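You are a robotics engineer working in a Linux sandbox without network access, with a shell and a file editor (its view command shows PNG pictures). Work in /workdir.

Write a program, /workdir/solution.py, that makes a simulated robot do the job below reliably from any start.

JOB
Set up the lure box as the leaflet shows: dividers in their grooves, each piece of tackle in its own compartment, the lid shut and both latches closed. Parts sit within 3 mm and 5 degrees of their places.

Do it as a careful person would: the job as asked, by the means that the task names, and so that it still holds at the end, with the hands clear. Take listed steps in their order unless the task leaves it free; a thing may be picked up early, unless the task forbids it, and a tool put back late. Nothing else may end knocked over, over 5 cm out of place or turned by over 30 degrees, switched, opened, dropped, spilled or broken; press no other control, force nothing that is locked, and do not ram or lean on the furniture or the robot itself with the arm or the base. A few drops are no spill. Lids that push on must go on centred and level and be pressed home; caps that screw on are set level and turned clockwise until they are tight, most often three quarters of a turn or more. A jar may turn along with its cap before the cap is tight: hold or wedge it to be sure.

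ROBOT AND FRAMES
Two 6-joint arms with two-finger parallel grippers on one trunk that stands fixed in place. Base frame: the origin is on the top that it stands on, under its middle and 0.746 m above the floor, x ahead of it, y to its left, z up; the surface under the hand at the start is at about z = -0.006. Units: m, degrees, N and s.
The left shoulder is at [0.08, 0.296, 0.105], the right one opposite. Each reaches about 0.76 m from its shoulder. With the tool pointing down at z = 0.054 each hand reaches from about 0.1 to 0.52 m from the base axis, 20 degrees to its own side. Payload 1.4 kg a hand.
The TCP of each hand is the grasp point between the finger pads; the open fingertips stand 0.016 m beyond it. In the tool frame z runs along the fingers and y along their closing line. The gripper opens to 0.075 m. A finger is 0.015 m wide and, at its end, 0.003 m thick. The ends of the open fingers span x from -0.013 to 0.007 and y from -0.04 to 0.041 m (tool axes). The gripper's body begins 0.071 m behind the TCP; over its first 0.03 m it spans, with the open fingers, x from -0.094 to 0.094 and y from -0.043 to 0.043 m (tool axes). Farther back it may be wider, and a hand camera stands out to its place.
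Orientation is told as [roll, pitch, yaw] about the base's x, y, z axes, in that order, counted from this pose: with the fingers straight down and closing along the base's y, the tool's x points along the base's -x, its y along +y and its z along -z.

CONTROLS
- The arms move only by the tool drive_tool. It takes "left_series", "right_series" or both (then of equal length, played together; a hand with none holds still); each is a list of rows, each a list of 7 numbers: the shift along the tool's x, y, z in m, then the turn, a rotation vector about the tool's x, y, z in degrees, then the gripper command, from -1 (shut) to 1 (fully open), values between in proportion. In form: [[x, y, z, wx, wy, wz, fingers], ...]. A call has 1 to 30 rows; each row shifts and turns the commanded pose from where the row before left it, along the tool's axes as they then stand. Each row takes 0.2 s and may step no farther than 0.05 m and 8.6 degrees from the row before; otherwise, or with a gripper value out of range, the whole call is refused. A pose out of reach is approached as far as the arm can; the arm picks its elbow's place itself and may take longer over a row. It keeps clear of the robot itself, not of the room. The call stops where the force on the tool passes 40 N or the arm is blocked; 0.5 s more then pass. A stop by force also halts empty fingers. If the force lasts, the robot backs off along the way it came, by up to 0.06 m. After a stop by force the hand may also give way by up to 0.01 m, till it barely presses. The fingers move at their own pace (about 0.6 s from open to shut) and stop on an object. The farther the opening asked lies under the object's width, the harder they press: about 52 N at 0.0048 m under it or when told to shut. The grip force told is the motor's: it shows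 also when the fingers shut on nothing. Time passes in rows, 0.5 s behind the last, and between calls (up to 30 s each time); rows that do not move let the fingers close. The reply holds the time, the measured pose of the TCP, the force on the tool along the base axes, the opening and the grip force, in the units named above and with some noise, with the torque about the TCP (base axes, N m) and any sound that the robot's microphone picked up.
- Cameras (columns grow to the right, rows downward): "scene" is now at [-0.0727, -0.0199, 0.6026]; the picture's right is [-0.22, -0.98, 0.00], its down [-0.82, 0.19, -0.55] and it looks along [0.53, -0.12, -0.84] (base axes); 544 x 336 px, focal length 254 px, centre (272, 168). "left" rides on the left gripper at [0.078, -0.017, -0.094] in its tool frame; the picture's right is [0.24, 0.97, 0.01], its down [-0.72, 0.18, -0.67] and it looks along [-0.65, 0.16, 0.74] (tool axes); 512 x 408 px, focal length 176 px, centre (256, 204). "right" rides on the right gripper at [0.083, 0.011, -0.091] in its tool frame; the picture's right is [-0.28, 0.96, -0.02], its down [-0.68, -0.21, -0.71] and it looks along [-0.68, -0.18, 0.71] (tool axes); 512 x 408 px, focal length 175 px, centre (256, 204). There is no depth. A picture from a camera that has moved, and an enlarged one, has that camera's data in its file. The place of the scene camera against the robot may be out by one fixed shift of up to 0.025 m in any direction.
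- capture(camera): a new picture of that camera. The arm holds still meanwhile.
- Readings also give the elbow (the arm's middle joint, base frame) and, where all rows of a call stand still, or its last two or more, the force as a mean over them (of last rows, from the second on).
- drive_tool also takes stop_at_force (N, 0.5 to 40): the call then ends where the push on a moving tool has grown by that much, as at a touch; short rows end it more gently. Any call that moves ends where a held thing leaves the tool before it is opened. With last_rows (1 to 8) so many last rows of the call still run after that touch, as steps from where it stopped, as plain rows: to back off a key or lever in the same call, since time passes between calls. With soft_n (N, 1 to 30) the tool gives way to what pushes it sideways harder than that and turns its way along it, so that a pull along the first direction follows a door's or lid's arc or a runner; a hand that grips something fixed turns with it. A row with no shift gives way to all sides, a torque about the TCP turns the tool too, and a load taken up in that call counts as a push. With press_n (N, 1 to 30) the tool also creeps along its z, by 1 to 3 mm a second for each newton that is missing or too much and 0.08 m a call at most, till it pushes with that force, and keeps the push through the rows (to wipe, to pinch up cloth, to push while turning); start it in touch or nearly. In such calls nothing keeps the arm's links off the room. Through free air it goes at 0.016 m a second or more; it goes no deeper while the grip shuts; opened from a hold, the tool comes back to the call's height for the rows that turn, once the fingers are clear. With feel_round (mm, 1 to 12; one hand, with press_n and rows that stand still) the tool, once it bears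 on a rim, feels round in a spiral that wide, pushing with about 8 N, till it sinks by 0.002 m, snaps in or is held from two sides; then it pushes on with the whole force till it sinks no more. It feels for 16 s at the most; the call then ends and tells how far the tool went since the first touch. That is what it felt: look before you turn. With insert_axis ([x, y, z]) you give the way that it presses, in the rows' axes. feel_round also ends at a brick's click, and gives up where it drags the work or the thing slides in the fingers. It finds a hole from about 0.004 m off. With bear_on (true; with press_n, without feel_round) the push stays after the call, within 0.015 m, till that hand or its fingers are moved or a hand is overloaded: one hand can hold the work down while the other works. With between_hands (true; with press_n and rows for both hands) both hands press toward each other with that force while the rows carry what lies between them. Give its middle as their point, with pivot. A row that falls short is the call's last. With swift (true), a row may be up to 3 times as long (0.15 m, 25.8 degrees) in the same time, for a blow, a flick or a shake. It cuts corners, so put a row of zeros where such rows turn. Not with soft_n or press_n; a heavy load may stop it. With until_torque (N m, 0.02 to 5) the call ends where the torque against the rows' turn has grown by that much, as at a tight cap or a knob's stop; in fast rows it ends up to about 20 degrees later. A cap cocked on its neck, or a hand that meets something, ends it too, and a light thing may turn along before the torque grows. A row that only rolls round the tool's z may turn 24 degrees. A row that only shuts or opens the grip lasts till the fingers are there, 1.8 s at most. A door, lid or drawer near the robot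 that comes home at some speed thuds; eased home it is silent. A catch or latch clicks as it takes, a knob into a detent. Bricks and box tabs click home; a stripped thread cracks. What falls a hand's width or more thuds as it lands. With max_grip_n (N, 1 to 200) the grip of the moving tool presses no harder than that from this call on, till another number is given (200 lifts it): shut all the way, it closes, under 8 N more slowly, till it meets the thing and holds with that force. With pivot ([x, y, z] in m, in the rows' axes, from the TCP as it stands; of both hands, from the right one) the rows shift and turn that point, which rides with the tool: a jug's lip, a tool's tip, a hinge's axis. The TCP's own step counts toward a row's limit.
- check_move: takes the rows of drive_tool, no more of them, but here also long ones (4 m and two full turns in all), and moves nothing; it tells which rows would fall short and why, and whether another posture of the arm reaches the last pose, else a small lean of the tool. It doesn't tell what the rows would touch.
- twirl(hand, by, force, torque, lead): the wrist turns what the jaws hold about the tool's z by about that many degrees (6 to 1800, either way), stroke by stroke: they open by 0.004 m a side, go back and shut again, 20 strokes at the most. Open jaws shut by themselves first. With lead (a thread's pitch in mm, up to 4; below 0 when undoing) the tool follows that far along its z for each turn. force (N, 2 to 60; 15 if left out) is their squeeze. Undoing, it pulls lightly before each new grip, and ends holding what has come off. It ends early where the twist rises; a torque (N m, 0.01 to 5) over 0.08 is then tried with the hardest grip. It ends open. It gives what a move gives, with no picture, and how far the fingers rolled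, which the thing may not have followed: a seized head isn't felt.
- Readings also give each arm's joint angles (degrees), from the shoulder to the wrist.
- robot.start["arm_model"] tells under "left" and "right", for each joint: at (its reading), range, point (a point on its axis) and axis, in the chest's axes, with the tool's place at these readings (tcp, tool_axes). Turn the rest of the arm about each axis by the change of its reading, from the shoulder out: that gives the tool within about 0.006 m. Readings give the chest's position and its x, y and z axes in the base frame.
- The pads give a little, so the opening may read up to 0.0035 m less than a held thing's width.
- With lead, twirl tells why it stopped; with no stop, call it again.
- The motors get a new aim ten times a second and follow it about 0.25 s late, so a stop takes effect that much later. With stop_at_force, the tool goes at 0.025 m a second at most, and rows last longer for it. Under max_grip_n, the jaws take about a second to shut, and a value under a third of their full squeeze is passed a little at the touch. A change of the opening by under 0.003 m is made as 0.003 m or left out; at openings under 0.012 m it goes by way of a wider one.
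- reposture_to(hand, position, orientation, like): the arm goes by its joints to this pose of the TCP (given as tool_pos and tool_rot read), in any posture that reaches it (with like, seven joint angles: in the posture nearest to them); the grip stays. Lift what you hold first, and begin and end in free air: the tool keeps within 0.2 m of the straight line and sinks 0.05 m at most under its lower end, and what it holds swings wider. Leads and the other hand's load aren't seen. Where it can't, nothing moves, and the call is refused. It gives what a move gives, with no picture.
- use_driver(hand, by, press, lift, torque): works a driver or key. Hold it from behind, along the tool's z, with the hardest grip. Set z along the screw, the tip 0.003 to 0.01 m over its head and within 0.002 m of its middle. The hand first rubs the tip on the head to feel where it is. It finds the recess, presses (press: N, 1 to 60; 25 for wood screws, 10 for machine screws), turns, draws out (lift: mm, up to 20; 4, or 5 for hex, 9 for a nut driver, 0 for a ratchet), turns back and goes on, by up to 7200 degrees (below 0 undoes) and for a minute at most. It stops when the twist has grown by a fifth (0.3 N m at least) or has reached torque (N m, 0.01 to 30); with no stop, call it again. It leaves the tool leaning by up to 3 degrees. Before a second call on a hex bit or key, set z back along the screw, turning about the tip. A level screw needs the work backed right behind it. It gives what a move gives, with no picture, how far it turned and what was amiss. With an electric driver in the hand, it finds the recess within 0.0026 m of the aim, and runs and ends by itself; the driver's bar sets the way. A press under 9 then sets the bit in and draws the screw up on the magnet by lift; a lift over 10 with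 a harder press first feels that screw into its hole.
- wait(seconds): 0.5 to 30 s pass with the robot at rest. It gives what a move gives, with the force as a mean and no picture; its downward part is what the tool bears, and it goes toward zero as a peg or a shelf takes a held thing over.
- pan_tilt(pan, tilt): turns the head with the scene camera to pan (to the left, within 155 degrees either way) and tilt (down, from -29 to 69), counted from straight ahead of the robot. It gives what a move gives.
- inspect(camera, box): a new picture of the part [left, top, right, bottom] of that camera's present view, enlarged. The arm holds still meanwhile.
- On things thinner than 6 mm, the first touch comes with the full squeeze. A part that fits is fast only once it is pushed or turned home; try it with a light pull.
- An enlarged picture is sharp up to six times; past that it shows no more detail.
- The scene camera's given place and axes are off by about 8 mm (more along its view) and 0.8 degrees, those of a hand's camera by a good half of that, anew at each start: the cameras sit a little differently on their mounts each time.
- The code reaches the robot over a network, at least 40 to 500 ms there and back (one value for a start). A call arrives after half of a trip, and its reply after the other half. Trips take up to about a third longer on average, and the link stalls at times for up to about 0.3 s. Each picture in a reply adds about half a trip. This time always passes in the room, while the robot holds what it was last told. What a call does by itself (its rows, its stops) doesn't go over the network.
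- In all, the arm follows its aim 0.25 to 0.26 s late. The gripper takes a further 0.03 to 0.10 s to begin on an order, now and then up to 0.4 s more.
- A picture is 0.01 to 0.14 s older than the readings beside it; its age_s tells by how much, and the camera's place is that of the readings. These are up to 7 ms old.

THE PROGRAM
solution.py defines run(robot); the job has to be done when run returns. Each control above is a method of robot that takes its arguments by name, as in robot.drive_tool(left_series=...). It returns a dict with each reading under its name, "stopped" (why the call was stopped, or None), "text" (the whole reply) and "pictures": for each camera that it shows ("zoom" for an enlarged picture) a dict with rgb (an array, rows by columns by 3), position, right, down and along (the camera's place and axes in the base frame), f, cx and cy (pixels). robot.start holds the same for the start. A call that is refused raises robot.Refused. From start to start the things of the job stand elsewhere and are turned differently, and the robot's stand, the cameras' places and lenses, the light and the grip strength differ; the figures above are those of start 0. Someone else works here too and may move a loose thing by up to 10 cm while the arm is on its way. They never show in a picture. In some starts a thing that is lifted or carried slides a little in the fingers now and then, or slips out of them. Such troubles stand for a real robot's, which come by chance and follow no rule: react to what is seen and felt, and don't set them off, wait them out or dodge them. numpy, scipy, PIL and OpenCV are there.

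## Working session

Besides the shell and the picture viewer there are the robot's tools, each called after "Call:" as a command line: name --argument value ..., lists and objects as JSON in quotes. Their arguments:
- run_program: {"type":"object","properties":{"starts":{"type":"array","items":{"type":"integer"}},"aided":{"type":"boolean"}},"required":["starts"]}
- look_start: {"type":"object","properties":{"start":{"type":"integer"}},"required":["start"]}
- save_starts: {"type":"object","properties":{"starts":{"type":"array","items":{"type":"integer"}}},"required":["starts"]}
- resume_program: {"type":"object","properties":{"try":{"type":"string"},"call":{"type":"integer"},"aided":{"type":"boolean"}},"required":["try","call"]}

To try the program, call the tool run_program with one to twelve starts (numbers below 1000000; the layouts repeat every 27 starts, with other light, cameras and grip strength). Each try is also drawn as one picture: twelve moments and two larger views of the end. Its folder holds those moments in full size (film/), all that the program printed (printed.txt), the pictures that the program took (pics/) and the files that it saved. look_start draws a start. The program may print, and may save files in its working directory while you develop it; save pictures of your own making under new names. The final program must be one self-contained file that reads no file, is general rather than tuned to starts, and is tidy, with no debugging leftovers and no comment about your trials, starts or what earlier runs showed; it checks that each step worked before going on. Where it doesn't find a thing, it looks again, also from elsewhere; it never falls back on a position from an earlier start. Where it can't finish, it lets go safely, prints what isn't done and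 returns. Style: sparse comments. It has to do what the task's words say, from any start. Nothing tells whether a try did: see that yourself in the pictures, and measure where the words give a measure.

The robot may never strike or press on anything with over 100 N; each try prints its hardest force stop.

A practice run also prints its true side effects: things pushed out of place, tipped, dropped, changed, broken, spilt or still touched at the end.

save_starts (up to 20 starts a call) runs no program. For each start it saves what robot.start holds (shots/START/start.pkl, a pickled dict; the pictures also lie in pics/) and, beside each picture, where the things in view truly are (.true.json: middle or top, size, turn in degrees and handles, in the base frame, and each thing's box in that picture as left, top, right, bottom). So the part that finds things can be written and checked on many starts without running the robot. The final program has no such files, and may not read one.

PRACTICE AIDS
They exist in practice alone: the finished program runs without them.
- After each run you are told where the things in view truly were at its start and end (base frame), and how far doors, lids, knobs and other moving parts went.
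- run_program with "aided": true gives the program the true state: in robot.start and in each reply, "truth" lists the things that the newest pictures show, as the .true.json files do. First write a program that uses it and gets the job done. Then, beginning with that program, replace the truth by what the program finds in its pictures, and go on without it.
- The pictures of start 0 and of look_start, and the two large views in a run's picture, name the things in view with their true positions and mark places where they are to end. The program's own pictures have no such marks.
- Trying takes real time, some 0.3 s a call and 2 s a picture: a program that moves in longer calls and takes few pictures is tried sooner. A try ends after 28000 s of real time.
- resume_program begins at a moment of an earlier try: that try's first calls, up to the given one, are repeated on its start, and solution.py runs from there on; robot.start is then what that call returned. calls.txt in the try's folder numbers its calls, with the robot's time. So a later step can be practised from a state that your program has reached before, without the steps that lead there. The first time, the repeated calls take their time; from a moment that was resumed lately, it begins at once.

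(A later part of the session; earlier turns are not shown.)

Call:
run_program --starts '[460,461,462,463,464,465,466,467,468,469,470,471]'

```text
start 460: the program ran to its end; ended at 689 s after 446 calls; force stops 0; side effects: none; picture: runs/058_start460/film.png
truly, at the start (base frame, m): lure box middle [0.31, -0.555, 0.016], turned -171.0 degrees; divider middle [0.153, -0.711, 0.019], turned -74.0 degrees; divider middle [0.163, -0.744, 0.019], turned -74.0 degrees; divider middle [0.173, -0.776, 0.019], turned -74.0 degrees; divider middle [0.182, -0.809, 0.019], turned -74.0 degrees; divider middle [0.192, -0.842, 0.019], turned -74.0 degrees; divider middle [0.201, -0.874, 0.019], turned -74.0 degrees; split shot tub middle [0.316, -0.265, 0.007], turned -166.0 degrees; swivel tub middle [0.279, -1.003, 0.007], turned -94.0 degrees; leader spool middle [0.494, -0.92, 0.002], turned 117.0 degrees; small crankbait middle [0.484, -0.382, 0.002], turned 179.0 degrees; small crankbait middle [0.519, -0.442, 0.002], turned -169.0 degrees; small crankbait middle [0.576, -0.309, 0.002], turned -82.0 degrees; left lure box latch middle [0.369, -0.443, 0.021], turned to 70.0 degrees (shut 0.0, open 70.0); lure lower shell middle [0.226, 0.24, 0.018], turned -84.0 degrees; diving lip middle [0.305, -0.119, 0.019], turned -84.0 degrees
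truly, at the end (base frame, m): lure box middle [0.29, -0.462, 0.016], turned -172.0 degrees; divider middle [0.329, -0.419, 0.017], turned -171.0 degrees; divider middle [0.372, -0.412, 0.017], turned 8.0 degrees; divider middle [0.241, -0.431, 0.017], turned 8.0 degrees; divider middle [0.285, -0.425, 0.017], turned 8.0 degrees; divider middle [0.34, -0.501, 0.017], turned 8.0 degrees; divider middle [0.253, -0.513, 0.017], turned 8.0 degrees; split shot tub middle [0.316, -0.265, 0.007], turned -166.0 degrees; small crankbait middle [0.484, -0.382, 0.002], turned 179.0 degrees; small crankbait middle [0.519, -0.442, 0.002], turned -169.0 degrees; small crankbait middle [0.576, -0.309, 0.002], turned -82.0 degrees; lure lower shell middle [0.226, 0.24, 0.018], turned -84.0 degrees; leaflet middle [0.637, 0.285, 0.136], turned -84.0 degrees
truly, parts that move: left lure box latch turns from 0 (shut) to 70 (open) degrees: 70 at the start, 70 to 70 on the way, 70 at the end; right lure box latch turns from 0 (shut) to 70 (open) degrees: 70 at the start, 70 to 70 on the way, 70 at the end; lure box lid turns from 0 (shut) to 130 (open) degrees: 130 at the start, 130 to 130 on the way, 130 at the end
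Could not stow the red bobber: the red bobber is out of reach.
Not done: stow the red bobber; stow the split shot tub; stow the yellow bobber; stow the swivel tub; stow the leader spool; stow the orange crankbait; stow the blue crankbait; stow the white crankbait; put the box back; put the divider block back; check the filled box; put the box back; put the divider block back; shut the lid; close the left latch; close the right latch.
END 1096 261 422

start 461: the program ran to its end; ended at 1043 s after 641 calls; force stops 0; side effects: none; picture: runs/058_start461/film.png
truly, at the start (base frame, m): lure box middle [0.319, -0.143, 0.018], turned -44.0 degrees; divider middle [0.421, -0.301, 0.021], turned -38.0 degrees; divider middle [0.448, -0.322, 0.021], turned -38.0 degrees; divider middle [0.475, -0.343, 0.021], turned -38.0 degrees; divider middle [0.501, -0.364, 0.021], turned -38.0 degrees; divider middle [0.528, -0.385, 0.021], turned -38.0 degrees; divider middle [0.554, -0.407, 0.021], turned -38.0 degrees; round bobber middle [0.327, -0.357, 0.012], turned 179.0 degrees; split shot tub middle [0.249, -0.25, 0.009], turned 87.0 degrees; round bobber middle [0.416, -0.532, 0.012], turned 133.0 degrees; swivel tub middle [0.114, -0.057, 0.009], turned -123.0 degrees; leader spool middle [0.53, -0.562, 0.004], turned -38.0 degrees; small crankbait middle [0.324, 0.048, 0.004], turned 139.0 degrees; small crankbait middle [0.14, 0.081, 0.004], turned -143.0 degrees; small crankbait middle [0.202, -0.329, 0.004], turned 24.0 degrees; right lure box latch middle [0.301, -0.268, 0.024], turned to 70.0 degrees (shut 0.0, open 70.0)
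truly, at the end (base frame, m): lure box middle [0.319, -0.142, 0.018], turned -44.0 degrees; divider middle [0.229, -0.108, 0.019], turned -44.0 degrees; divider middle [0.261, -0.139, 0.019], turned -44.0 degrees; divider middle [0.292, -0.169, 0.019], turned -44.0 degrees; divider middle [0.324, -0.201, 0.019], turned -44.0 degrees; divider middle [0.319, -0.079, 0.019], turned -44.0 degrees; divider middle [0.383, -0.14, 0.019], turned -44.0 degrees; round bobber middle [0.212, -0.093, 0.016], turned 134.0 degrees; split shot tub middle [0.245, -0.125, 0.013], turned 73.0 degrees; round bobber middle [0.277, -0.154, 0.016], turned 89.0 degrees; swivel tub middle [0.307, -0.185, 0.013], turned 163.0 degrees; leader spool middle [0.356, -0.23, 0.008], turned 54.0 degrees; small crankbait middle [0.287, -0.051, 0.008], turned -44.0 degrees; small crankbait middle [0.349, -0.112, 0.008], turned -45.0 degrees; small crankbait middle [0.414, -0.173, 0.008], turned -44.0 degrees
truly, parts that move: right lure box latch turns from 0 (shut) to 70 (open) degrees: 70 at the start, -0 to 70 on the way, -0 at the end; lure box lid turns from 0 (shut) to 130 (open) degrees: 130 at the start, 84.9 to 130 on the way, 84.9 at the end; left lure box latch turns from 0 (shut) to 70 (open) degrees: 70 at the start, -0 to 70 on the way, -0 at the end
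END 1408 136 381

start 462: the program ran to its end; ended at 1081 s after 656 calls; force stops 0; side effects: none; picture: runs/058_start462/film.png
truly, at the start (base frame, m): lure box middle [0.283, -0.231, 0.02], turned -51.0 degrees; divider middle [0.448, -0.416, 0.023], turned -81.0 degrees; divider middle [0.453, -0.449, 0.023], turned -81.0 degrees; divider middle [0.458, -0.483, 0.023], turned -81.0 degrees; divider middle [0.464, -0.516, 0.023], turned -81.0 degrees; divider middle [0.469, -0.55, 0.023], turned -81.0 degrees; divider middle [0.474, -0.584, 0.023], turned -81.0 degrees; round bobber middle [0.392, -0.639, 0.015], turned -142.0 degrees; split shot tub middle [0.552, -0.3, 0.012], turned -69.0 degrees; round bobber middle [0.341, -0.504, 0.015], turned 103.0 degrees; swivel tub middle [0.536, -0.37, 0.012], turned -95.0 degrees; leader spool middle [0.205, -0.414, 0.007], turned -63.0 degrees; small crankbait middle [0.207, 0.116, 0.007], turned 14.0 degrees; small crankbait middle [-0.014, -0.222, 0.007], turned 146.0 degrees; small crankbait middle [0.097, -0.08, 0.007], turned -163.0 degrees; right lure box latch middle [0.25, -0.354, 0.026], turned to 70.0 degrees (shut 0.0, open 70.0)
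truly, at the end (base frame, m): lure box middle [0.311, -0.214, 0.02], turned -37.0 degrees; divider middle [0.218, -0.192, 0.021], turned -37.0 degrees; divider middle [0.253, -0.219, 0.021], turned -37.0 degrees; divider middle [0.288, -0.245, 0.021], turned -37.0 degrees; divider middle [0.323, -0.272, 0.021], turned -37.0 degrees; divider middle [0.303, -0.152, 0.021], turned -37.0 degrees; divider middle [0.374, -0.205, 0.021], turned -37.0 degrees; round bobber middle [0.199, -0.178, 0.019], turned 1.0 degrees; split shot tub middle [0.235, -0.205, 0.016], turned -102.0 degrees; round bobber middle [0.27, -0.232, 0.019], turned 66.0 degrees; swivel tub middle [0.307, -0.258, 0.016], turned -132.0 degrees; leader spool middle [0.359, -0.299, 0.011], turned -26.0 degrees; small crankbait middle [0.267, -0.127, 0.011], turned -37.0 degrees; small crankbait middle [0.338, -0.181, 0.011], turned -37.0 degrees; small crankbait middle [0.408, -0.233, 0.011], turned -37.0 degrees
truly, parts that move: right lure box latch turns from 0 (shut) to 70 (open) degrees: 70 at the start, -0 to 70 on the way, -0 at the end; lure box lid turns from 0 (shut) to 130 (open) degrees: 130 at the start, 95.6 to 130 on the way, 95.6 at the end; left lure box latch turns from 0 (shut) to 70 (open) degrees: 70 at the start, -0 to 70 on the way, -0 at the end
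END 1495 233 387

start 463: the program ran to its end; ended at 1154 s after 671 calls; force stops 0; side effects: none; picture: runs/058_start463/film.png
truly, at the start (base frame, m): lure box middle [0.394, 0.042, 0.021], turned -27.0 degrees; divider middle [0.358, -0.245, 0.024], turned -54.0 degrees; divider middle [0.378, -0.272, 0.024], turned -54.0 degrees; divider middle [0.398, -0.3, 0.024], turned -54.0 degrees; divider middle [0.418, -0.327, 0.024], turned -54.0 degrees; divider middle [0.438, -0.355, 0.024], turned -54.0 degrees; divider middle [0.457, -0.382, 0.024], turned -54.0 degrees; round bobber middle [0.319, -0.346, 0.016], turned -24.0 degrees; split shot tub middle [0.136, -0.227, 0.013], turned -180.0 degrees; round bobber middle [0.496, -0.254, 0.016], turned -150.0 degrees; swivel tub middle [0.215, -0.042, 0.013], turned 88.0 degrees; leader spool middle [0.257, -0.131, 0.008], turned 5.0 degrees; small crankbait middle [0.137, -0.14, 0.008], turned -5.0 degrees; small crankbait middle [0.085, -0.041, 0.008], turned 26.0 degrees; small crankbait middle [0.159, 0.196, 0.008], turned -54.0 degrees; divider block middle [0.407, -0.313, 0.008], turned -54.0 degrees
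truly, at the end (base frame, m): lure box middle [0.393, 0.045, 0.021], turned -28.0 degrees; divider middle [0.414, -0.01, 0.022], turned -28.0 degrees; divider middle [0.376, 0.106, 0.022], turned -28.0 degrees; divider middle [0.375, 0.011, 0.022], turned -28.0 degrees; divider middle [0.336, 0.032, 0.022], turned -28.0 degrees; divider middle [0.454, 0.064, 0.022], turned -28.0 degrees; divider middle [0.298, 0.053, 0.022], turned -28.0 degrees; round bobber middle [0.277, 0.063, 0.02], turned 129.0 degrees; split shot tub middle [0.317, 0.042, 0.017], turned 167.0 degrees; round bobber middle [0.356, 0.022, 0.02], turned -178.0 degrees; swivel tub middle [0.395, 0.002, 0.017], turned 60.0 degrees; leader spool middle [0.454, -0.03, 0.012], turned 68.0 degrees; small crankbait middle [0.337, 0.125, 0.012], turned -28.0 degrees; small crankbait middle [0.414, 0.083, 0.012], turned -30.0 degrees; small crankbait middle [0.492, 0.041, 0.012], turned -28.0 degrees; lure box lid middle [0.394, 0.047, 0.046], turned to -0.0 degrees (shut 0.0, open 130.0)
truly, parts that move: lure box lid turns from 0 (shut) to 130 (open) degrees: 130 at the start, -0 to 130 on the way, -0 at the end; right lure box latch turns from 0 (shut) to 70 (open) degrees: 70 at the start, -0 to 70 on the way, -0 at the end; left lure box latch turns from 0 (shut) to 70 (open) degrees: 70 at the start, -0 to 70 on the way, -0 at the end
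END 1492 135 387

start 464: the program did not end by itself; ended at 64 s after 48 calls; force stops 0; side effects: none; picture: runs/058_start464/film.png
truly, at the start (base frame, m): lure box middle [0.278, 0.109, 0.022], turned 99.0 degrees; divider middle [0.441, -0.135, 0.025], turned -4.0 degrees; divider middle [0.475, -0.137, 0.025], turned -4.0 degrees; divider middle [0.509, -0.14, 0.025], turned -4.0 degrees; divider middle [0.542, -0.142, 0.025], turned -4.0 degrees; divider middle [0.576, -0.145, 0.025], turned -4.0 degrees; divider middle [0.61, -0.148, 0.025], turned -4.0 degrees; round bobber middle [0.717, -0.149, 0.017], turned -128.0 degrees; split shot tub middle [0.428, -0.041, 0.014], turned 84.0 degrees; round bobber middle [0.219, -0.198, 0.017], turned 117.0 degrees; swivel tub middle [0.117, -0.18, 0.014], turned -101.0 degrees; leader spool middle [0.37, -0.236, 0.009], turned 12.0 degrees; small crankbait middle [0.006, 0.134, 0.009], turned -82.0 degrees; small crankbait middle [0.293, -0.129, 0.009], turned -16.0 degrees; small crankbait middle [0.105, -0.105, 0.009], turned 99.0 degrees; right lure box latch middle [0.368, 0.199, 0.028], turned to 70.0 degrees (shut 0.0, open 70.0)
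truly, at the end (base frame, m): lure box middle [0.278, 0.109, 0.022], turned 99.0 degrees; divider middle [0.441, -0.135, 0.025], turned -4.0 degrees; divider middle [0.475, -0.137, 0.025], turned -4.0 degrees; divider middle [0.509, -0.14, 0.025], turned -4.0 degrees; divider middle [0.542, -0.142, 0.025], turned -4.0 degrees; divider middle [0.576, -0.145, 0.025], turned -4.0 degrees; divider middle [0.61, -0.148, 0.025], turned -4.0 degrees; round bobber middle [0.717, -0.149, 0.017], turned -128.0 degrees; split shot tub middle [0.428, -0.041, 0.014], turned 84.0 degrees; round bobber middle [0.219, -0.198, 0.017], turned 117.0 degrees; swivel tub middle [0.117, -0.18, 0.014], turned -101.0 degrees; leader spool middle [0.37, -0.236, 0.009], turned 12.0 degrees; small crankbait middle [0.006, 0.134, 0.009], turned -82.0 degrees; small crankbait middle [0.293, -0.129, 0.009], turned -16.0 degrees; small crankbait middle [0.105, -0.105, 0.009], turned 99.0 degrees; lure box lid middle [0.133, 0.086, 0.111], turned to 130.0 degrees (shut 0.0, open 130.0)
truly, parts that move: right lure box latch turns from 0 (shut) to 70 (open) degrees: 70 at the start, 70 to 70 on the way, 70 at the end; lure box lid turns from 0 (shut) to 130 (open) degrees: 130 at the start, 130 to 130 on the way, 130 at the end; left lure box latch turns from 0 (shut) to 70 (open) degrees: 70 at the start, 70 to 70 on the way, 70 at the end

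start 465: the program ran to its end; ended at 982 s after 610 calls; force stops 0; side effects: none; picture: runs/058_start465/film.png
truly, at the start (base frame, m): lure box middle [0.347, -0.108, 0.019], turned -54.0 degrees; divider middle [0.31, -0.347, 0.022], turned -42.0 degrees; divider middle [0.342, -0.362, 0.022], turned -43.0 degrees; divider middle [0.369, -0.384, 0.022], turned -42.0 degrees; divider middle [0.386, -0.415, 0.022], turned -42.0 degrees; divider middle [0.412, -0.438, 0.022], turned -42.0 degrees; divider middle [0.437, -0.461, 0.022], turned -42.0 degrees; split shot tub middle [0.268, -0.313, 0.011], turned -9.0 degrees; round bobber middle [0.491, -0.284, 0.014], turned -109.0 degrees; swivel tub middle [0.584, -0.21, 0.011], turned -110.0 degrees; leader spool middle [0.203, -0.239, 0.006], turned -19.0 degrees; small crankbait middle [0.181, -0.008, 0.006], turned -124.0 degrees; small crankbait middle [0.11, 0.08, 0.006], turned -49.0 degrees; small crankbait middle [0.161, 0.169, 0.006], turned 133.0 degrees; right lure box latch middle [0.307, -0.228, 0.025], turned to 70.0 degrees (shut 0.0, open 70.0); divider block middle [0.373, -0.403, 0.006], turned -42.0 degrees
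truly, at the end (base frame, m): lure box middle [0.349, -0.107, 0.019], turned -55.0 degrees; divider middle [0.411, -0.118, 0.02], turned -55.0 degrees; divider middle [0.318, -0.13, 0.02], turned -55.0 degrees; divider middle [0.361, -0.046, 0.02], turned -55.0 degrees; divider middle [0.343, -0.166, 0.02], turned 125.0 degrees; divider middle [0.267, -0.058, 0.02], turned 125.0 degrees; divider middle [0.292, -0.094, 0.02], turned -55.0 degrees; round bobber middle [0.255, -0.039, 0.018], turned 175.0 degrees; split shot tub middle [0.279, -0.076, 0.015], turned -64.0 degrees; round bobber middle [0.305, -0.112, 0.018], turned 17.0 degrees; swivel tub middle [0.33, -0.147, 0.015], turned -179.0 degrees; leader spool middle [0.37, -0.202, 0.01], turned -59.0 degrees; small crankbait middle [0.335, -0.012, 0.01], turned -55.0 degrees; small crankbait middle [0.386, -0.083, 0.01], turned -56.0 degrees; small crankbait middle [0.436, -0.155, 0.01], turned -55.0 degrees
truly, parts that move: right lure box latch turns from 0 (shut) to 70 (open) degrees: 70 at the start, -0 to 70 on the way, -0 at the end; lure box lid turns from 0 (shut) to 130 (open) degrees: 130 at the start, 71.9 to 130 on the way, 71.9 at the end; left lure box latch turns from 0 (shut) to 70 (open) degrees: 70 at the start, -0 to 70 on the way, -0 at the end
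END 1266 121 412

start 466: the program ran to its end; ended at 1473 s after 696 calls; force stops 0; side effects: none; picture: runs/058_start466/film.png
truly, at the start (base frame, m): lure box middle [0.346, -0.062, 0.018], turned -42.0 degrees; divider middle [0.43, -0.313, 0.021], turned -39.0 degrees; divider middle [0.456, -0.334, 0.021], turned -39.0 degrees; divider middle [0.483, -0.356, 0.021], turned -39.0 degrees; divider middle [0.509, -0.377, 0.021], turned -39.0 degrees; divider middle [0.536, -0.399, 0.021], turned -39.0 degrees; divider middle [0.562, -0.42, 0.021], turned -39.0 degrees; round bobber middle [0.495, -0.186, 0.012], turned -95.0 degrees; split shot tub middle [0.304, -0.251, 0.009], turned -120.0 degrees; round bobber middle [0.625, -0.296, 0.012], turned -123.0 degrees; swivel tub middle [0.611, -0.167, 0.009], turned -134.0 degrees; leader spool middle [0.03, -0.158, 0.004], turned 153.0 degrees; small crankbait middle [0.199, -0.117, 0.004], turned 140.0 degrees; small crankbait middle [0.155, 0.089, 0.004], turned -100.0 degrees; small crankbait middle [0.343, 0.179, 0.004], turned 163.0 degrees; right lure box latch middle [0.333, -0.188, 0.023], turned to 70.0 degrees (shut 0.0, open 70.0)
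truly, at the end (base frame, m): lure box middle [0.345, -0.06, 0.018], turned -42.0 degrees; divider middle [0.254, -0.03, 0.019], turned -42.0 degrees; divider middle [0.287, -0.06, 0.019], turned -42.0 degrees; divider middle [0.319, -0.089, 0.019], turned -42.0 degrees; divider middle [0.352, -0.118, 0.019], turned -42.0 degrees; divider middle [0.342, 0.003, 0.019], turned -42.0 degrees; divider middle [0.409, -0.056, 0.019], turned -42.0 degrees; round bobber middle [0.237, -0.015, 0.016], turned 44.0 degrees; split shot tub middle [0.271, -0.045, 0.013], turned -162.0 degrees; round bobber middle [0.303, -0.074, 0.016], turned -164.0 degrees; swivel tub middle [0.336, -0.105, 0.013], turned -11.0 degrees; leader spool middle [0.386, -0.147, 0.008], turned 127.0 degrees; small crankbait middle [0.309, 0.03, 0.008], turned -42.0 degrees; small crankbait middle [0.376, -0.028, 0.008], turned -42.0 degrees; small crankbait middle [0.439, -0.088, 0.008], turned -42.0 degrees
truly, parts that move: right lure box latch turns from 0 (shut) to 70 (open) degrees: 70 at the start, -0 to 70 on the way, -0 at the end; lure box lid turns from 0 (shut) to 130 (open) degrees: 130 at the start, 83.9 to 130 on the way, 83.9 at the end; left lure box latch turns from 0 (shut) to 70 (open) degrees: 70 at the start, -0 to 70 on the way, -0 at the end
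END 1744 157 387

start 467: the program ran to its end; ended at 1324 s after 782 calls; force stops 0; side effects: none; picture: runs/058_start467/film.png
truly, at the start (base frame, m): lure box middle [0.335, -0.082, 0.018], turned 50.0 degrees; divider middle [0.426, -0.294, 0.021], turned -37.0 degrees; divider middle [0.453, -0.315, 0.021], turned -37.0 degrees; divider middle [0.481, -0.335, 0.021], turned -37.0 degrees; divider middle [0.508, -0.355, 0.021], turned -37.0 degrees; divider middle [0.535, -0.376, 0.021], turned -37.0 degrees; divider middle [0.562, -0.396, 0.021], turned -37.0 degrees; round bobber middle [0.291, -0.284, 0.012], turned 21.0 degrees; split shot tub middle [0.498, -0.17, 0.009], turned -163.0 degrees; round bobber middle [0.417, -0.436, 0.012], turned 143.0 degrees; swivel tub middle [0.149, 0.003, 0.009], turned 104.0 degrees; leader spool middle [0.646, -0.326, 0.004], turned -34.0 degrees; small crankbait middle [0.215, 0.026, 0.004], turned -38.0 degrees; small crankbait middle [0.223, 0.18, 0.004], turned -156.0 degrees; small crankbait middle [0.167, -0.294, 0.004], turned 41.0 degrees; left lure box latch middle [0.364, -0.206, 0.024], turned to 70.0 degrees (shut 0.0, open 70.0)
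truly, at the end (base frame, m): lure box middle [0.339, -0.077, 0.018], turned 49.0 degrees; divider middle [0.31, -0.169, 0.019], turned 49.0 degrees; divider middle [0.339, -0.136, 0.019], turned 49.0 degrees; divider middle [0.368, -0.102, 0.019], turned 49.0 degrees; divider middle [0.397, -0.069, 0.019], turned 49.0 degrees; divider middle [0.276, -0.081, 0.019], turned 49.0 degrees; divider middle [0.333, -0.014, 0.019], turned 49.0 degrees; round bobber middle [0.297, -0.187, 0.016], turned 70.0 degrees; split shot tub middle [0.324, -0.153, 0.013], turned -114.0 degrees; round bobber middle [0.354, -0.12, 0.016], turned -169.0 degrees; swivel tub middle [0.383, -0.085, 0.013], turned 110.0 degrees; leader spool middle [0.426, -0.036, 0.008], turned -45.0 degrees; small crankbait middle [0.249, -0.117, 0.008], turned 49.0 degrees; small crankbait middle [0.307, -0.048, 0.008], turned 49.0 degrees; small crankbait middle [0.363, 0.018, 0.008], turned 49.0 degrees
truly, parts that move: left lure box latch turns from 0 (shut) to 70 (open) degrees: 70 at the start, -0 to 70 on the way, -0 at the end; lure box lid turns from 0 (shut) to 130 (open) degrees: 130 at the start, 9.4 to 130 on the way, 9.4 at the end; right lure box latch turns from 0 (shut) to 70 (open) degrees: 70 at the start, -0 to 70 on the way, -0 at the end
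END 1666 199 305

start 468: the program ran to its end; ended at 1473 s after 792 calls; force stops 0; side effects: none; picture: runs/058_start468/film.png
truly, at the start (base frame, m): lure box middle [0.311, -0.098, 0.018], turned -50.0 degrees; divider middle [0.492, -0.238, 0.021], turned -40.0 degrees; divider middle [0.518, -0.259, 0.021], turned -40.0 degrees; divider middle [0.531, -0.293, 0.021], turned -40.0 degrees; divider middle [0.57, -0.303, 0.021], turned -40.0 degrees; divider middle [0.596, -0.325, 0.021], turned -40.0 degrees; divider middle [0.622, -0.347, 0.021], turned -40.0 degrees; round bobber middle [0.428, -0.007, 0.012], turned 4.0 degrees; split shot tub middle [0.437, -0.375, 0.009], turned 59.0 degrees; round bobber middle [0.629, -0.214, 0.012], turned -62.0 degrees; swivel tub middle [0.328, -0.34, 0.009], turned 132.0 degrees; leader spool middle [0.19, 0.146, 0.004], turned -86.0 degrees; small crankbait middle [0.043, -0.134, 0.004], turned -10.0 degrees; small crankbait middle [0.199, -0.171, 0.004], turned 152.0 degrees; small crankbait middle [0.031, 0.138, 0.004], turned -93.0 degrees; lure box lid middle [0.423, -0.004, 0.107], turned to 130.0 degrees (shut 0.0, open 130.0)
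truly, at the end (base frame, m): lure box middle [0.322, -0.079, 0.018], turned -49.0 degrees; divider middle [0.264, -0.071, 0.019], turned -49.0 degrees; divider middle [0.235, -0.038, 0.019], turned -49.0 degrees; divider middle [0.293, -0.104, 0.019], turned -49.0 degrees; divider middle [0.322, -0.138, 0.019], turned -49.0 degrees; divider middle [0.328, -0.017, 0.019], turned -49.0 degrees; divider middle [0.385, -0.083, 0.019], turned -49.0 degrees; round bobber middle [0.22, -0.019, 0.016], turned -163.0 degrees; split shot tub middle [0.249, -0.054, 0.013], turned -170.0 degrees; round bobber middle [0.278, -0.087, 0.016], turned 56.0 degrees; swivel tub middle [0.308, -0.121, 0.013], turned -97.0 degrees; leader spool middle [0.352, -0.171, 0.008], turned -90.0 degrees; small crankbait middle [0.299, 0.015, 0.008], turned -49.0 degrees; small crankbait middle [0.357, -0.051, 0.008], turned -50.0 degrees; small crankbait middle [0.413, -0.119, 0.008], turned -50.0 degrees
truly, parts that move: lure box lid turns from 0 (shut) to 130 (open) degrees: 130 at the start, 12 to 130 on the way, 12 at the end; right lure box latch turns from 0 (shut) to 70 (open) degrees: 70 at the start, -0 to 70 on the way, -0 at the end; left lure box latch turns from 0 (shut) to 70 (open) degrees: 70 at the start, -0 to 70 on the way, -0 at the end
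END 1905 224 418

start 469: the program ran to its end; ended at 1134 s after 708 calls; force stops 0; side effects: none; picture: runs/058_start469/film.png
truly, at the start (base frame, m): lure box middle [0.332, -0.058, 0.014], turned -45.0 degrees; divider middle [0.398, -0.317, 0.017], turned -8.0 degrees; divider middle [0.431, -0.322, 0.017], turned -8.0 degrees; divider middle [0.465, -0.327, 0.017], turned -8.0 degrees; divider middle [0.499, -0.332, 0.017], turned -8.0 degrees; divider middle [0.532, -0.336, 0.017], turned -8.0 degrees; divider middle [0.566, -0.341, 0.017], turned -8.0 degrees; split shot tub middle [0.499, -0.202, 0.006], turned -178.0 degrees; round bobber middle [0.652, -0.364, 0.009], turned 139.0 degrees; swivel tub middle [0.296, -0.335, 0.006], turned -121.0 degrees; leader spool middle [0.174, -0.187, 0.001], turned 37.0 degrees; small crankbait middle [0.038, -0.096, 0.001], turned 31.0 degrees; small crankbait middle [0.216, 0.207, 0.001], turned 123.0 degrees; small crankbait middle [0.18, 0.101, 0.001], turned 47.0 degrees; divider block middle [0.481, -0.329, 0.001], turned -8.0 degrees; right lure box latch middle [0.313, -0.184, 0.02], turned to 70.0 degrees (shut 0.0, open 70.0)
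truly, at the end (base frame, m): lure box middle [0.332, -0.059, 0.014], turned -45.0 degrees; divider middle [0.273, -0.055, 0.015], turned 135.0 degrees; divider middle [0.336, -0.117, 0.015], turned -45.0 degrees; divider middle [0.242, -0.024, 0.015], turned 135.0 degrees; divider middle [0.304, -0.086, 0.015], turned 135.0 degrees; divider middle [0.332, 0.004, 0.015], turned -45.0 degrees; divider middle [0.394, -0.058, 0.015], turned -45.0 degrees; round bobber middle [0.224, -0.008, 0.013], turned -11.0 degrees; split shot tub middle [0.258, -0.038, 0.01], turned 33.0 degrees; round bobber middle [0.288, -0.071, 0.013], turned 124.0 degrees; swivel tub middle [0.319, -0.102, 0.01], turned -165.0 degrees; leader spool middle [0.368, -0.147, 0.005], turned 82.0 degrees; small crankbait middle [0.3, 0.033, 0.005], turned -45.0 degrees; small crankbait middle [0.362, -0.029, 0.005], turned -45.0 degrees; small crankbait middle [0.424, -0.091, 0.005], turned -45.0 degrees
truly, parts that move: right lure box latch turns from 0 (shut) to 70 (open) degrees: 70 at the start, -0 to 70 on the way, -0 at the end; lure box lid turns from 0 (shut) to 130 (open) degrees: 130 at the start, 93.6 to 130 on the way, 93.6 at the end; left lure box latch turns from 0 (shut) to 70 (open) degrees: 70 at the start, -0 to 70 on the way, -0 at the end
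END 1572 168 407

start 470: the program ran to its end; ended at 1348 s after 848 calls; force stops 0; side effects: none; picture: runs/058_start470/film.png
truly, at the start (base frame, m): lure box middle [0.436, -0.202, 0.019], turned -4.0 degrees; divider middle [0.316, -0.39, 0.022], turned -133.0 degrees; divider middle [0.293, -0.415, 0.022], turned -133.0 degrees; divider middle [0.27, -0.44, 0.022], turned -133.0 degrees; divider middle [0.246, -0.464, 0.022], turned -133.0 degrees; divider middle [0.223, -0.489, 0.022], turned -133.0 degrees; divider middle [0.2, -0.514, 0.022], turned -133.0 degrees; round bobber middle [0.192, -0.647, 0.014], turned -99.0 degrees; split shot tub middle [0.129, -0.4, 0.011], turned 152.0 degrees; round bobber middle [0.195, -0.082, 0.014], turned 99.0 degrees; swivel tub middle [0.339, -0.47, 0.011], turned -171.0 degrees; leader spool middle [0.427, -0.427, 0.006], turned 111.0 degrees; small crankbait middle [0.39, -0.025, 0.006], turned 112.0 degrees; small crankbait middle [0.318, 0.001, 0.006], turned -76.0 degrees; small crankbait middle [0.278, 0.074, 0.006], turned -115.0 degrees; lead weight middle [0.388, 0.344, 0.008], turned -108.0 degrees
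truly, at the end (base frame, m): lure box middle [0.444, -0.205, 0.019], turned -5.0 degrees; divider middle [0.404, -0.156, 0.02], turned 175.0 degrees; divider middle [0.492, -0.164, 0.02], turned 175.0 degrees; divider middle [0.44, -0.243, 0.02], turned -5.0 degrees; divider middle [0.352, -0.236, 0.02], turned -5.0 degrees; divider middle [0.484, -0.247, 0.02], turned 175.0 degrees; divider middle [0.396, -0.24, 0.02], turned -5.0 degrees; round bobber middle [0.331, -0.233, 0.018], turned -105.0 degrees; split shot tub middle [0.375, -0.238, 0.015], turned 87.0 degrees; round bobber middle [0.419, -0.241, 0.018], turned 93.0 degrees; swivel tub middle [0.463, -0.244, 0.015], turned -176.0 degrees; leader spool middle [0.529, -0.251, 0.01], turned -45.0 degrees; small crankbait middle [0.361, -0.155, 0.01], turned -6.0 degrees; small crankbait middle [0.449, -0.162, 0.01], turned -5.0 degrees; small crankbait middle [0.536, -0.17, 0.01], turned -6.0 degrees; diving lip middle [0.316, 0.233, 0.015], turned -93.0 degrees
truly, parts that move: left lure box latch turns from 0 (shut) to 70 (open) degrees: 70 at the start, -0 to 70 on the way, -0 at the end; right lure box latch turns from 0 (shut) to 70 (open) degrees: 70 at the start, -0 to 70 on the way, -0 at the end; lure box lid turns from 0 (shut) to 130 (open) degrees: 130 at the start, 96.3 to 130 on the way, 96.3 at the end
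END 1657 178 440

start 471: the program did not end by itself; ended at 67 s after 47 calls; force stops 0; side effects: none; picture: runs/058_start471/film.png
truly, at the start (base frame, m): lure box middle [0.278, 0.016, 0.02], turned -15.0 degrees; divider middle [0.434, -0.163, 0.023], turned 5.0 degrees; divider middle [0.467, -0.16, 0.023], turned 5.0 degrees; divider middle [0.501, -0.157, 0.023], turned 5.0 degrees; divider middle [0.535, -0.154, 0.023], turned 5.0 degrees; divider middle [0.569, -0.151, 0.023], turned 5.0 degrees; divider middle [0.603, -0.148, 0.023], turned 5.0 degrees; round bobber middle [0.502, -0.324, 0.014], turned 70.0 degrees; split shot tub middle [0.458, -0.297, 0.011], turned 46.0 degrees; round bobber middle [0.72, -0.185, 0.014], turned -35.0 degrees; swivel tub middle [0.141, 0.171, 0.011], turned 91.0 degrees; leader spool middle [0.344, -0.204, 0.006], turned -130.0 degrees; small crankbait middle [0.279, -0.199, 0.006], turned -121.0 degrees; small crankbait middle [-0.024, 0.106, 0.006], turned 157.0 degrees; small crankbait middle [0.102, -0.14, 0.006], turned 11.0 degrees; lure box lid middle [0.315, 0.158, 0.109], turned to 130.0 degrees (shut 0.0, open 130.0)
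truly, at the end (base frame, m): lure box middle [0.278, 0.016, 0.02], turned -15.0 degrees; divider middle [0.467, -0.16, 0.023], turned 5.0 degrees; divider middle [0.501, -0.157, 0.023], turned 5.0 degrees; divider middle [0.535, -0.154, 0.023], turned 5.0 degrees; divider middle [0.569, -0.151, 0.023], turned 5.0 degrees; divider middle [0.603, -0.148, 0.023], turned 5.0 degrees; round bobber middle [0.72, -0.185, 0.014], turned -35.0 degrees; swivel tub middle [0.141, 0.171, 0.011], turned 91.0 degrees; leader spool middle [0.344, -0.204, 0.006], turned -130.0 degrees; small crankbait middle [0.279, -0.199, 0.006], turned -121.0 degrees; small crankbait middle [-0.024, 0.106, 0.006], turned 157.0 degrees; small crankbait middle [0.102, -0.14, 0.006], turned 11.0 degrees; left lure box latch middle [0.179, -0.064, 0.026], turned to 70.0 degrees (shut 0.0, open 70.0); right lure box latch middle [0.324, -0.102, 0.026], turned to 70.0 degrees (shut 0.0, open 70.0); lure box lid middle [0.315, 0.158, 0.109], turned to 130.0 degrees (shut 0.0, open 130.0)
truly, parts that move: lure box lid turns from 0 (shut) to 130 (open) degrees: 130 at the start, 130 to 130 on the way, 130 at the end; right lure box latch turns from 0 (shut) to 70 (open) degrees: 70 at the start, 70 to 70 on the way, 70 at the end; left lure box latch turns from 0 (shut) to 70 (open) degrees: 70 at the start, 70 to 70 on the way, 70 at the end
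```

```bash
cd /workdir && for s in 464 471; do echo "--- $s"; cat runs/058_start$s/printed.txt | tail -5; tail -3 runs/058_start$s/out.txt | cut -c1-200; tail -2 runs/058_start$s/calls.txt | cut -c1-200; done; dmesg 2>/dev/null | tail -5; cat /sys/fs/cgroup/memory.events /sys/fs/cgroup/memory.max 2>/dev/null; free -m; python3 dev/st.py 058 | cut -c1-300
```

```text
--- 464
48 64 found swivel tub [ 0.118 -0.183  0.001] 0.000 0.987 0.654
48 64 found blue crankbait [ 0.297 -0.13   0.001] -16.533 0.985 0.330
48 64 found white crankbait [ 0.104 -0.106  0.001] 99.011 0.908 0.421
47 64.2 s capture
48 64.3 s inspect
--- 471
47 66 found white crankbait [ 0.105 -0.132 -0.001] 9.045 0.999 0.363
47 66 rack [ 0.519 -0.157 -0.001] -175.744 0.566 True 0.421 20
47 66 rack [ 0.519 -0.156 -0.001] -175.146 0.525 True 0.407 20
46 66.5 s capture
47 66.7 s inspect
               total        used        free      shared  buff/cache   available
Mem:            3984         438        3289          13         547        3546
Swap:              0           0           0
460 443 | d1@88 NO: SLIDE:box 0 T:divider is not where it was | d3@184 SLIDE:rack + | rb@341 NO:+ T:red bobber is out of reach NO:+ T:red bobber is out of reach NO:+ T:red bobber is out of reach many NO:+ T:red bobber is out of reach NO:+ T:red bobber is out of reach NO:+ T:red bobber is out of reac
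461 638 | sl@579 H:thud | ll@608 H:click+
462 653 | bc@456 T:rankbait has turned in fingers | wc@497 T: crankbait is not where it was | bb@564 SLIDE:box 6 | sl@594 H:thud | ll@621 H:click+
463 668 | sl@611 H:thud | ll@636 H:click+
464 48 
465 607 | sl@553 H:thud | ll@577 H:click+
466 693 | d6@179 T:divider is not where it was SHORT: | yb@307 T:low bobber is not where it was many T:low bobber is not where it was | sl@639 H:thud | ll@662 H:click+
467 779 | st@340 SLIDE:box 7 many | bb@695 SLIDE:box 8 | sl@728 H:thud | ll@747 H:click+
468 789 | d6@188 SLIDE:rack  T:divider is not where it was | rb@243 SLIDE:box 1 T:red bobber is not where it was many | bb@697 SLIDE:box 9 | sl@732 H:thud | ll@756 H:click+
469 705 | d6@198 SLIDE:rack  | sl@653 H:thud | ll@675 H:click+
470 845 | oc@500 SLIDE:box 7 | bb@760 SLIDE:box 9 | sl@793 H:thud | ll@813 H:click+
471 47 
```

```bash
cd /workdir && sed -n 1,125p dev/p5_find.py
```

```text
# ---------------------------------------------------------------- colours

HUES = {'red': (2, 16), 'orange': (24, 19), 'yellow': (50, 12), 'blue': (217, 19), 'purple': (269, 23), 'pink': (332, 22)}
SHADES = {'cool': [-1, 0, 1], 'warm': [1, -0.5, -0.5], 'dark': [-0.33, -0.33, -0.33]}


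def ramp(x, a, b):
    return np.clip((x - a) / (b - a), 0, 1)


def table_colour(view):
    """The colour of the table top: that of the lighter, plain and pale parts of the picture."""
    rgb, grey = view.rgb[::3, ::3], cv2.blur(view.grey, (3, 3))[::3, ::3]
    uv = np.dstack(np.meshgrid(np.arange(0, view.size[0], 3), np.arange(0, view.size[1], 3)))
    plain = ndimage.maximum_filter(grey, 3) < 1.12 * ndimage.minimum_filter(grey, 3) + 3
    good = plain & (view.hidden[::3, ::3] == 0) & (rgb.min(2) > 0.6 * rgb.max(2)) & (view.rays(uv)[..., 2] < -0.4)
    good = good if good.sum() > 30 else np.ones_like(good)
    return np.median(rgb[good & (grey >= 0.65 * np.percentile(grey[good], 90))], axis=0) + 1


def layer(view, name):
    """How much each pixel has the named colour or look, mostly from 0 to 1. The table counts as white."""
    if name not in view.layers:
        view.layers[name] = np.float32(new_layer(view, name))
    return view.layers[name]


def new_layer(view, name):
    if name == 'hsv':
        return cv2.cvtColor(np.float32((cv2.GaussianBlur(view.rgb, (0, 0), 0.7) + 3) / view.white), cv2.COLOR_RGB2HSV)
    if name in SHADES:
        return np.log(cv2.GaussianBlur(view.rgb, (0, 0), 0.7) + 10) @ SHADES[name]
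    hue, saturation, light = cv2.split(layer(view, 'hsv'))

    def near(middle, width):
        return ramp(np.abs(wrap(hue - middle)), 1.4 * width, 0.7 * width)

    if name in HUES:
        if view.veil is not None:
            saturation = saturation * (1 + view.paint(np.zeros_like(view.hidden), corners(view.veil)) / 400)
        return near(*HUES[name]) * ramp(saturation, *((0.15, 0.4) if 180 < HUES[name][0] < 300 else (0.28, 0.55))) * ramp(light, 0.12, 0.3)
    if name == 'green':
        return near(155, 35) * ramp(saturation, 0.07, 0.14) * ramp(saturation, 0.55, 0.4) * ramp(light, 0.95, 0.7)
    if name == 'dusky':
        return near(150, 45) * ramp(saturation, 0.015, 0.04) * ramp(saturation, 0.55, 0.4) * ramp(light, 0.85, 0.7)
    if name == 'olive':
        return near(80, 28) * ramp(saturation, 0.2, 0.35)
    if name == 'wood':
        return near(30, 18) * ramp(saturation, 0.1, 0.2) * ramp(saturation, 0.65, 0.52)
    if name == 'pale':
        return ramp(saturation, 0.25, 0.16) * ramp(light, 0.35, 0.5)
    if name == 'light':
        return np.log(np.clip(light, 0.2, 2))
    if name == 'busy':
        rough = cv2.morphologyEx(cv2.GaussianBlur(layer(view, 'light'), (0, 0), view.f / 600), cv2.MORPH_GRADIENT,
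                                 np.ones((int(view.f / 120) * 2 + 1,) * 2))
        return ramp(rough, 0.12, 0.25)
    if name == 'plain':
        return layer(view, 'pale') * (1 - layer(view, 'busy'))
    if name == 'slats':
        shaded = near(70, 25) * ramp(saturation, 0.42, 0.33) * ramp(light, 0.2, 0.3)
        return layer(view, 'busy') * np.max([layer(view, 'pale'), layer(view, 'wood'), shaded], axis=0)
    if name == 'ridge':
        ridge = layer(view, 'light') - cv2.GaussianBlur(layer(view, 'light'), (0, 0), view.f / 250)
        return np.tanh(8 * ridge) - layer(view, 'wood')
    raise KeyError(name)


# ---------------------------------------------------------------- searching with marks

def lattice(xs, ys, zs):
    return np.stack(np.meshgrid(xs, ys, zs, indexing='ij'), -1).reshape(-1, 3).astype(float)


def ring(radius, z, n=12):
    a = np.arange(n) * 2 * np.pi / n
    return np.c_[radius * np.cos(a), radius * np.sin(a), np.full(n, z)]


def gather(views, name, P, unseen=0.0):
    """A layer's mean value at points of the scene over the views that show them."""
    total, count = np.zeros(P.shape[:-1]), np.zeros(P.shape[:-1])
    for view in views:
        uv = np.clip(view.project(P), -9, 9999)
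        seen = view.shows(uv)
        total += sample(layer(view, name), uv) * seen
        count += seen
    return np.where(count > 0, total / np.maximum(count, 1), unseen)


def seeds(views, name, z, allowed, most=500):
    """Points at the height z where the views have this look."""
    P = np.vstack([view.on_level(np.argwhere((layer(view, name) > 0.5) & (view.hidden == 0))[:, ::-1], z) for view in views])
    P = P[allowed(P)]
    for cell in (0.003, 0.006, 0.012, 0.024, 0.048):
        P = P[np.unique(np.round(P[:, :2] / cell) @ [1, 1e4], return_index=True)[1]]
        if len(P) <= most:
            break
    return P


def spot(views, score, starts, z, turns, size, anchor=(0, 0), spread=0.01):
    """The pose on the table z that scores best, and its score.

    score(read) rates many poses at once; read(layer, points, unseen) gives the layer at points of the thing.
    The search begins with the thing's anchor at each of the starts, in so many turns.
    """
    rng = np.random.default_rng(0)

    def placed(X, points):
        c, s = np.cos(X[:, 2:]), np.sin(X[:, 2:])
        x, y = points[:, 0] - anchor[0], points[:, 1] - anchor[1]
        return np.dstack([X[:, :1] + c * x - s * y, X[:, 1:2] + s * x + c * y, 0 * c + z + points[:, 2]])

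    def rate(X):
        return score(lambda name, points, unseen=0.0: gather(views, name, placed(X, points), unseen))

    if not len(starts):
        return None, -1.0
    X = np.repeat(np.asarray(starts, float), turns, axis=0)
    X[:, 2] = (np.arange(len(X)) + np.repeat(rng.random(len(starts)), turns)) * 2 * np.pi / turns * (turns > 1)
    step = np.array([spread, spread, min(np.pi / turns, 2 * spread / size) * (turns > 1)])
    for keep in (60, 40, 25, 15, 10, 6, 4, 3, 1):
        values = np.concatenate([rate(part) for part in np.array_split(X, len(X) // 1000 + 1)])
```

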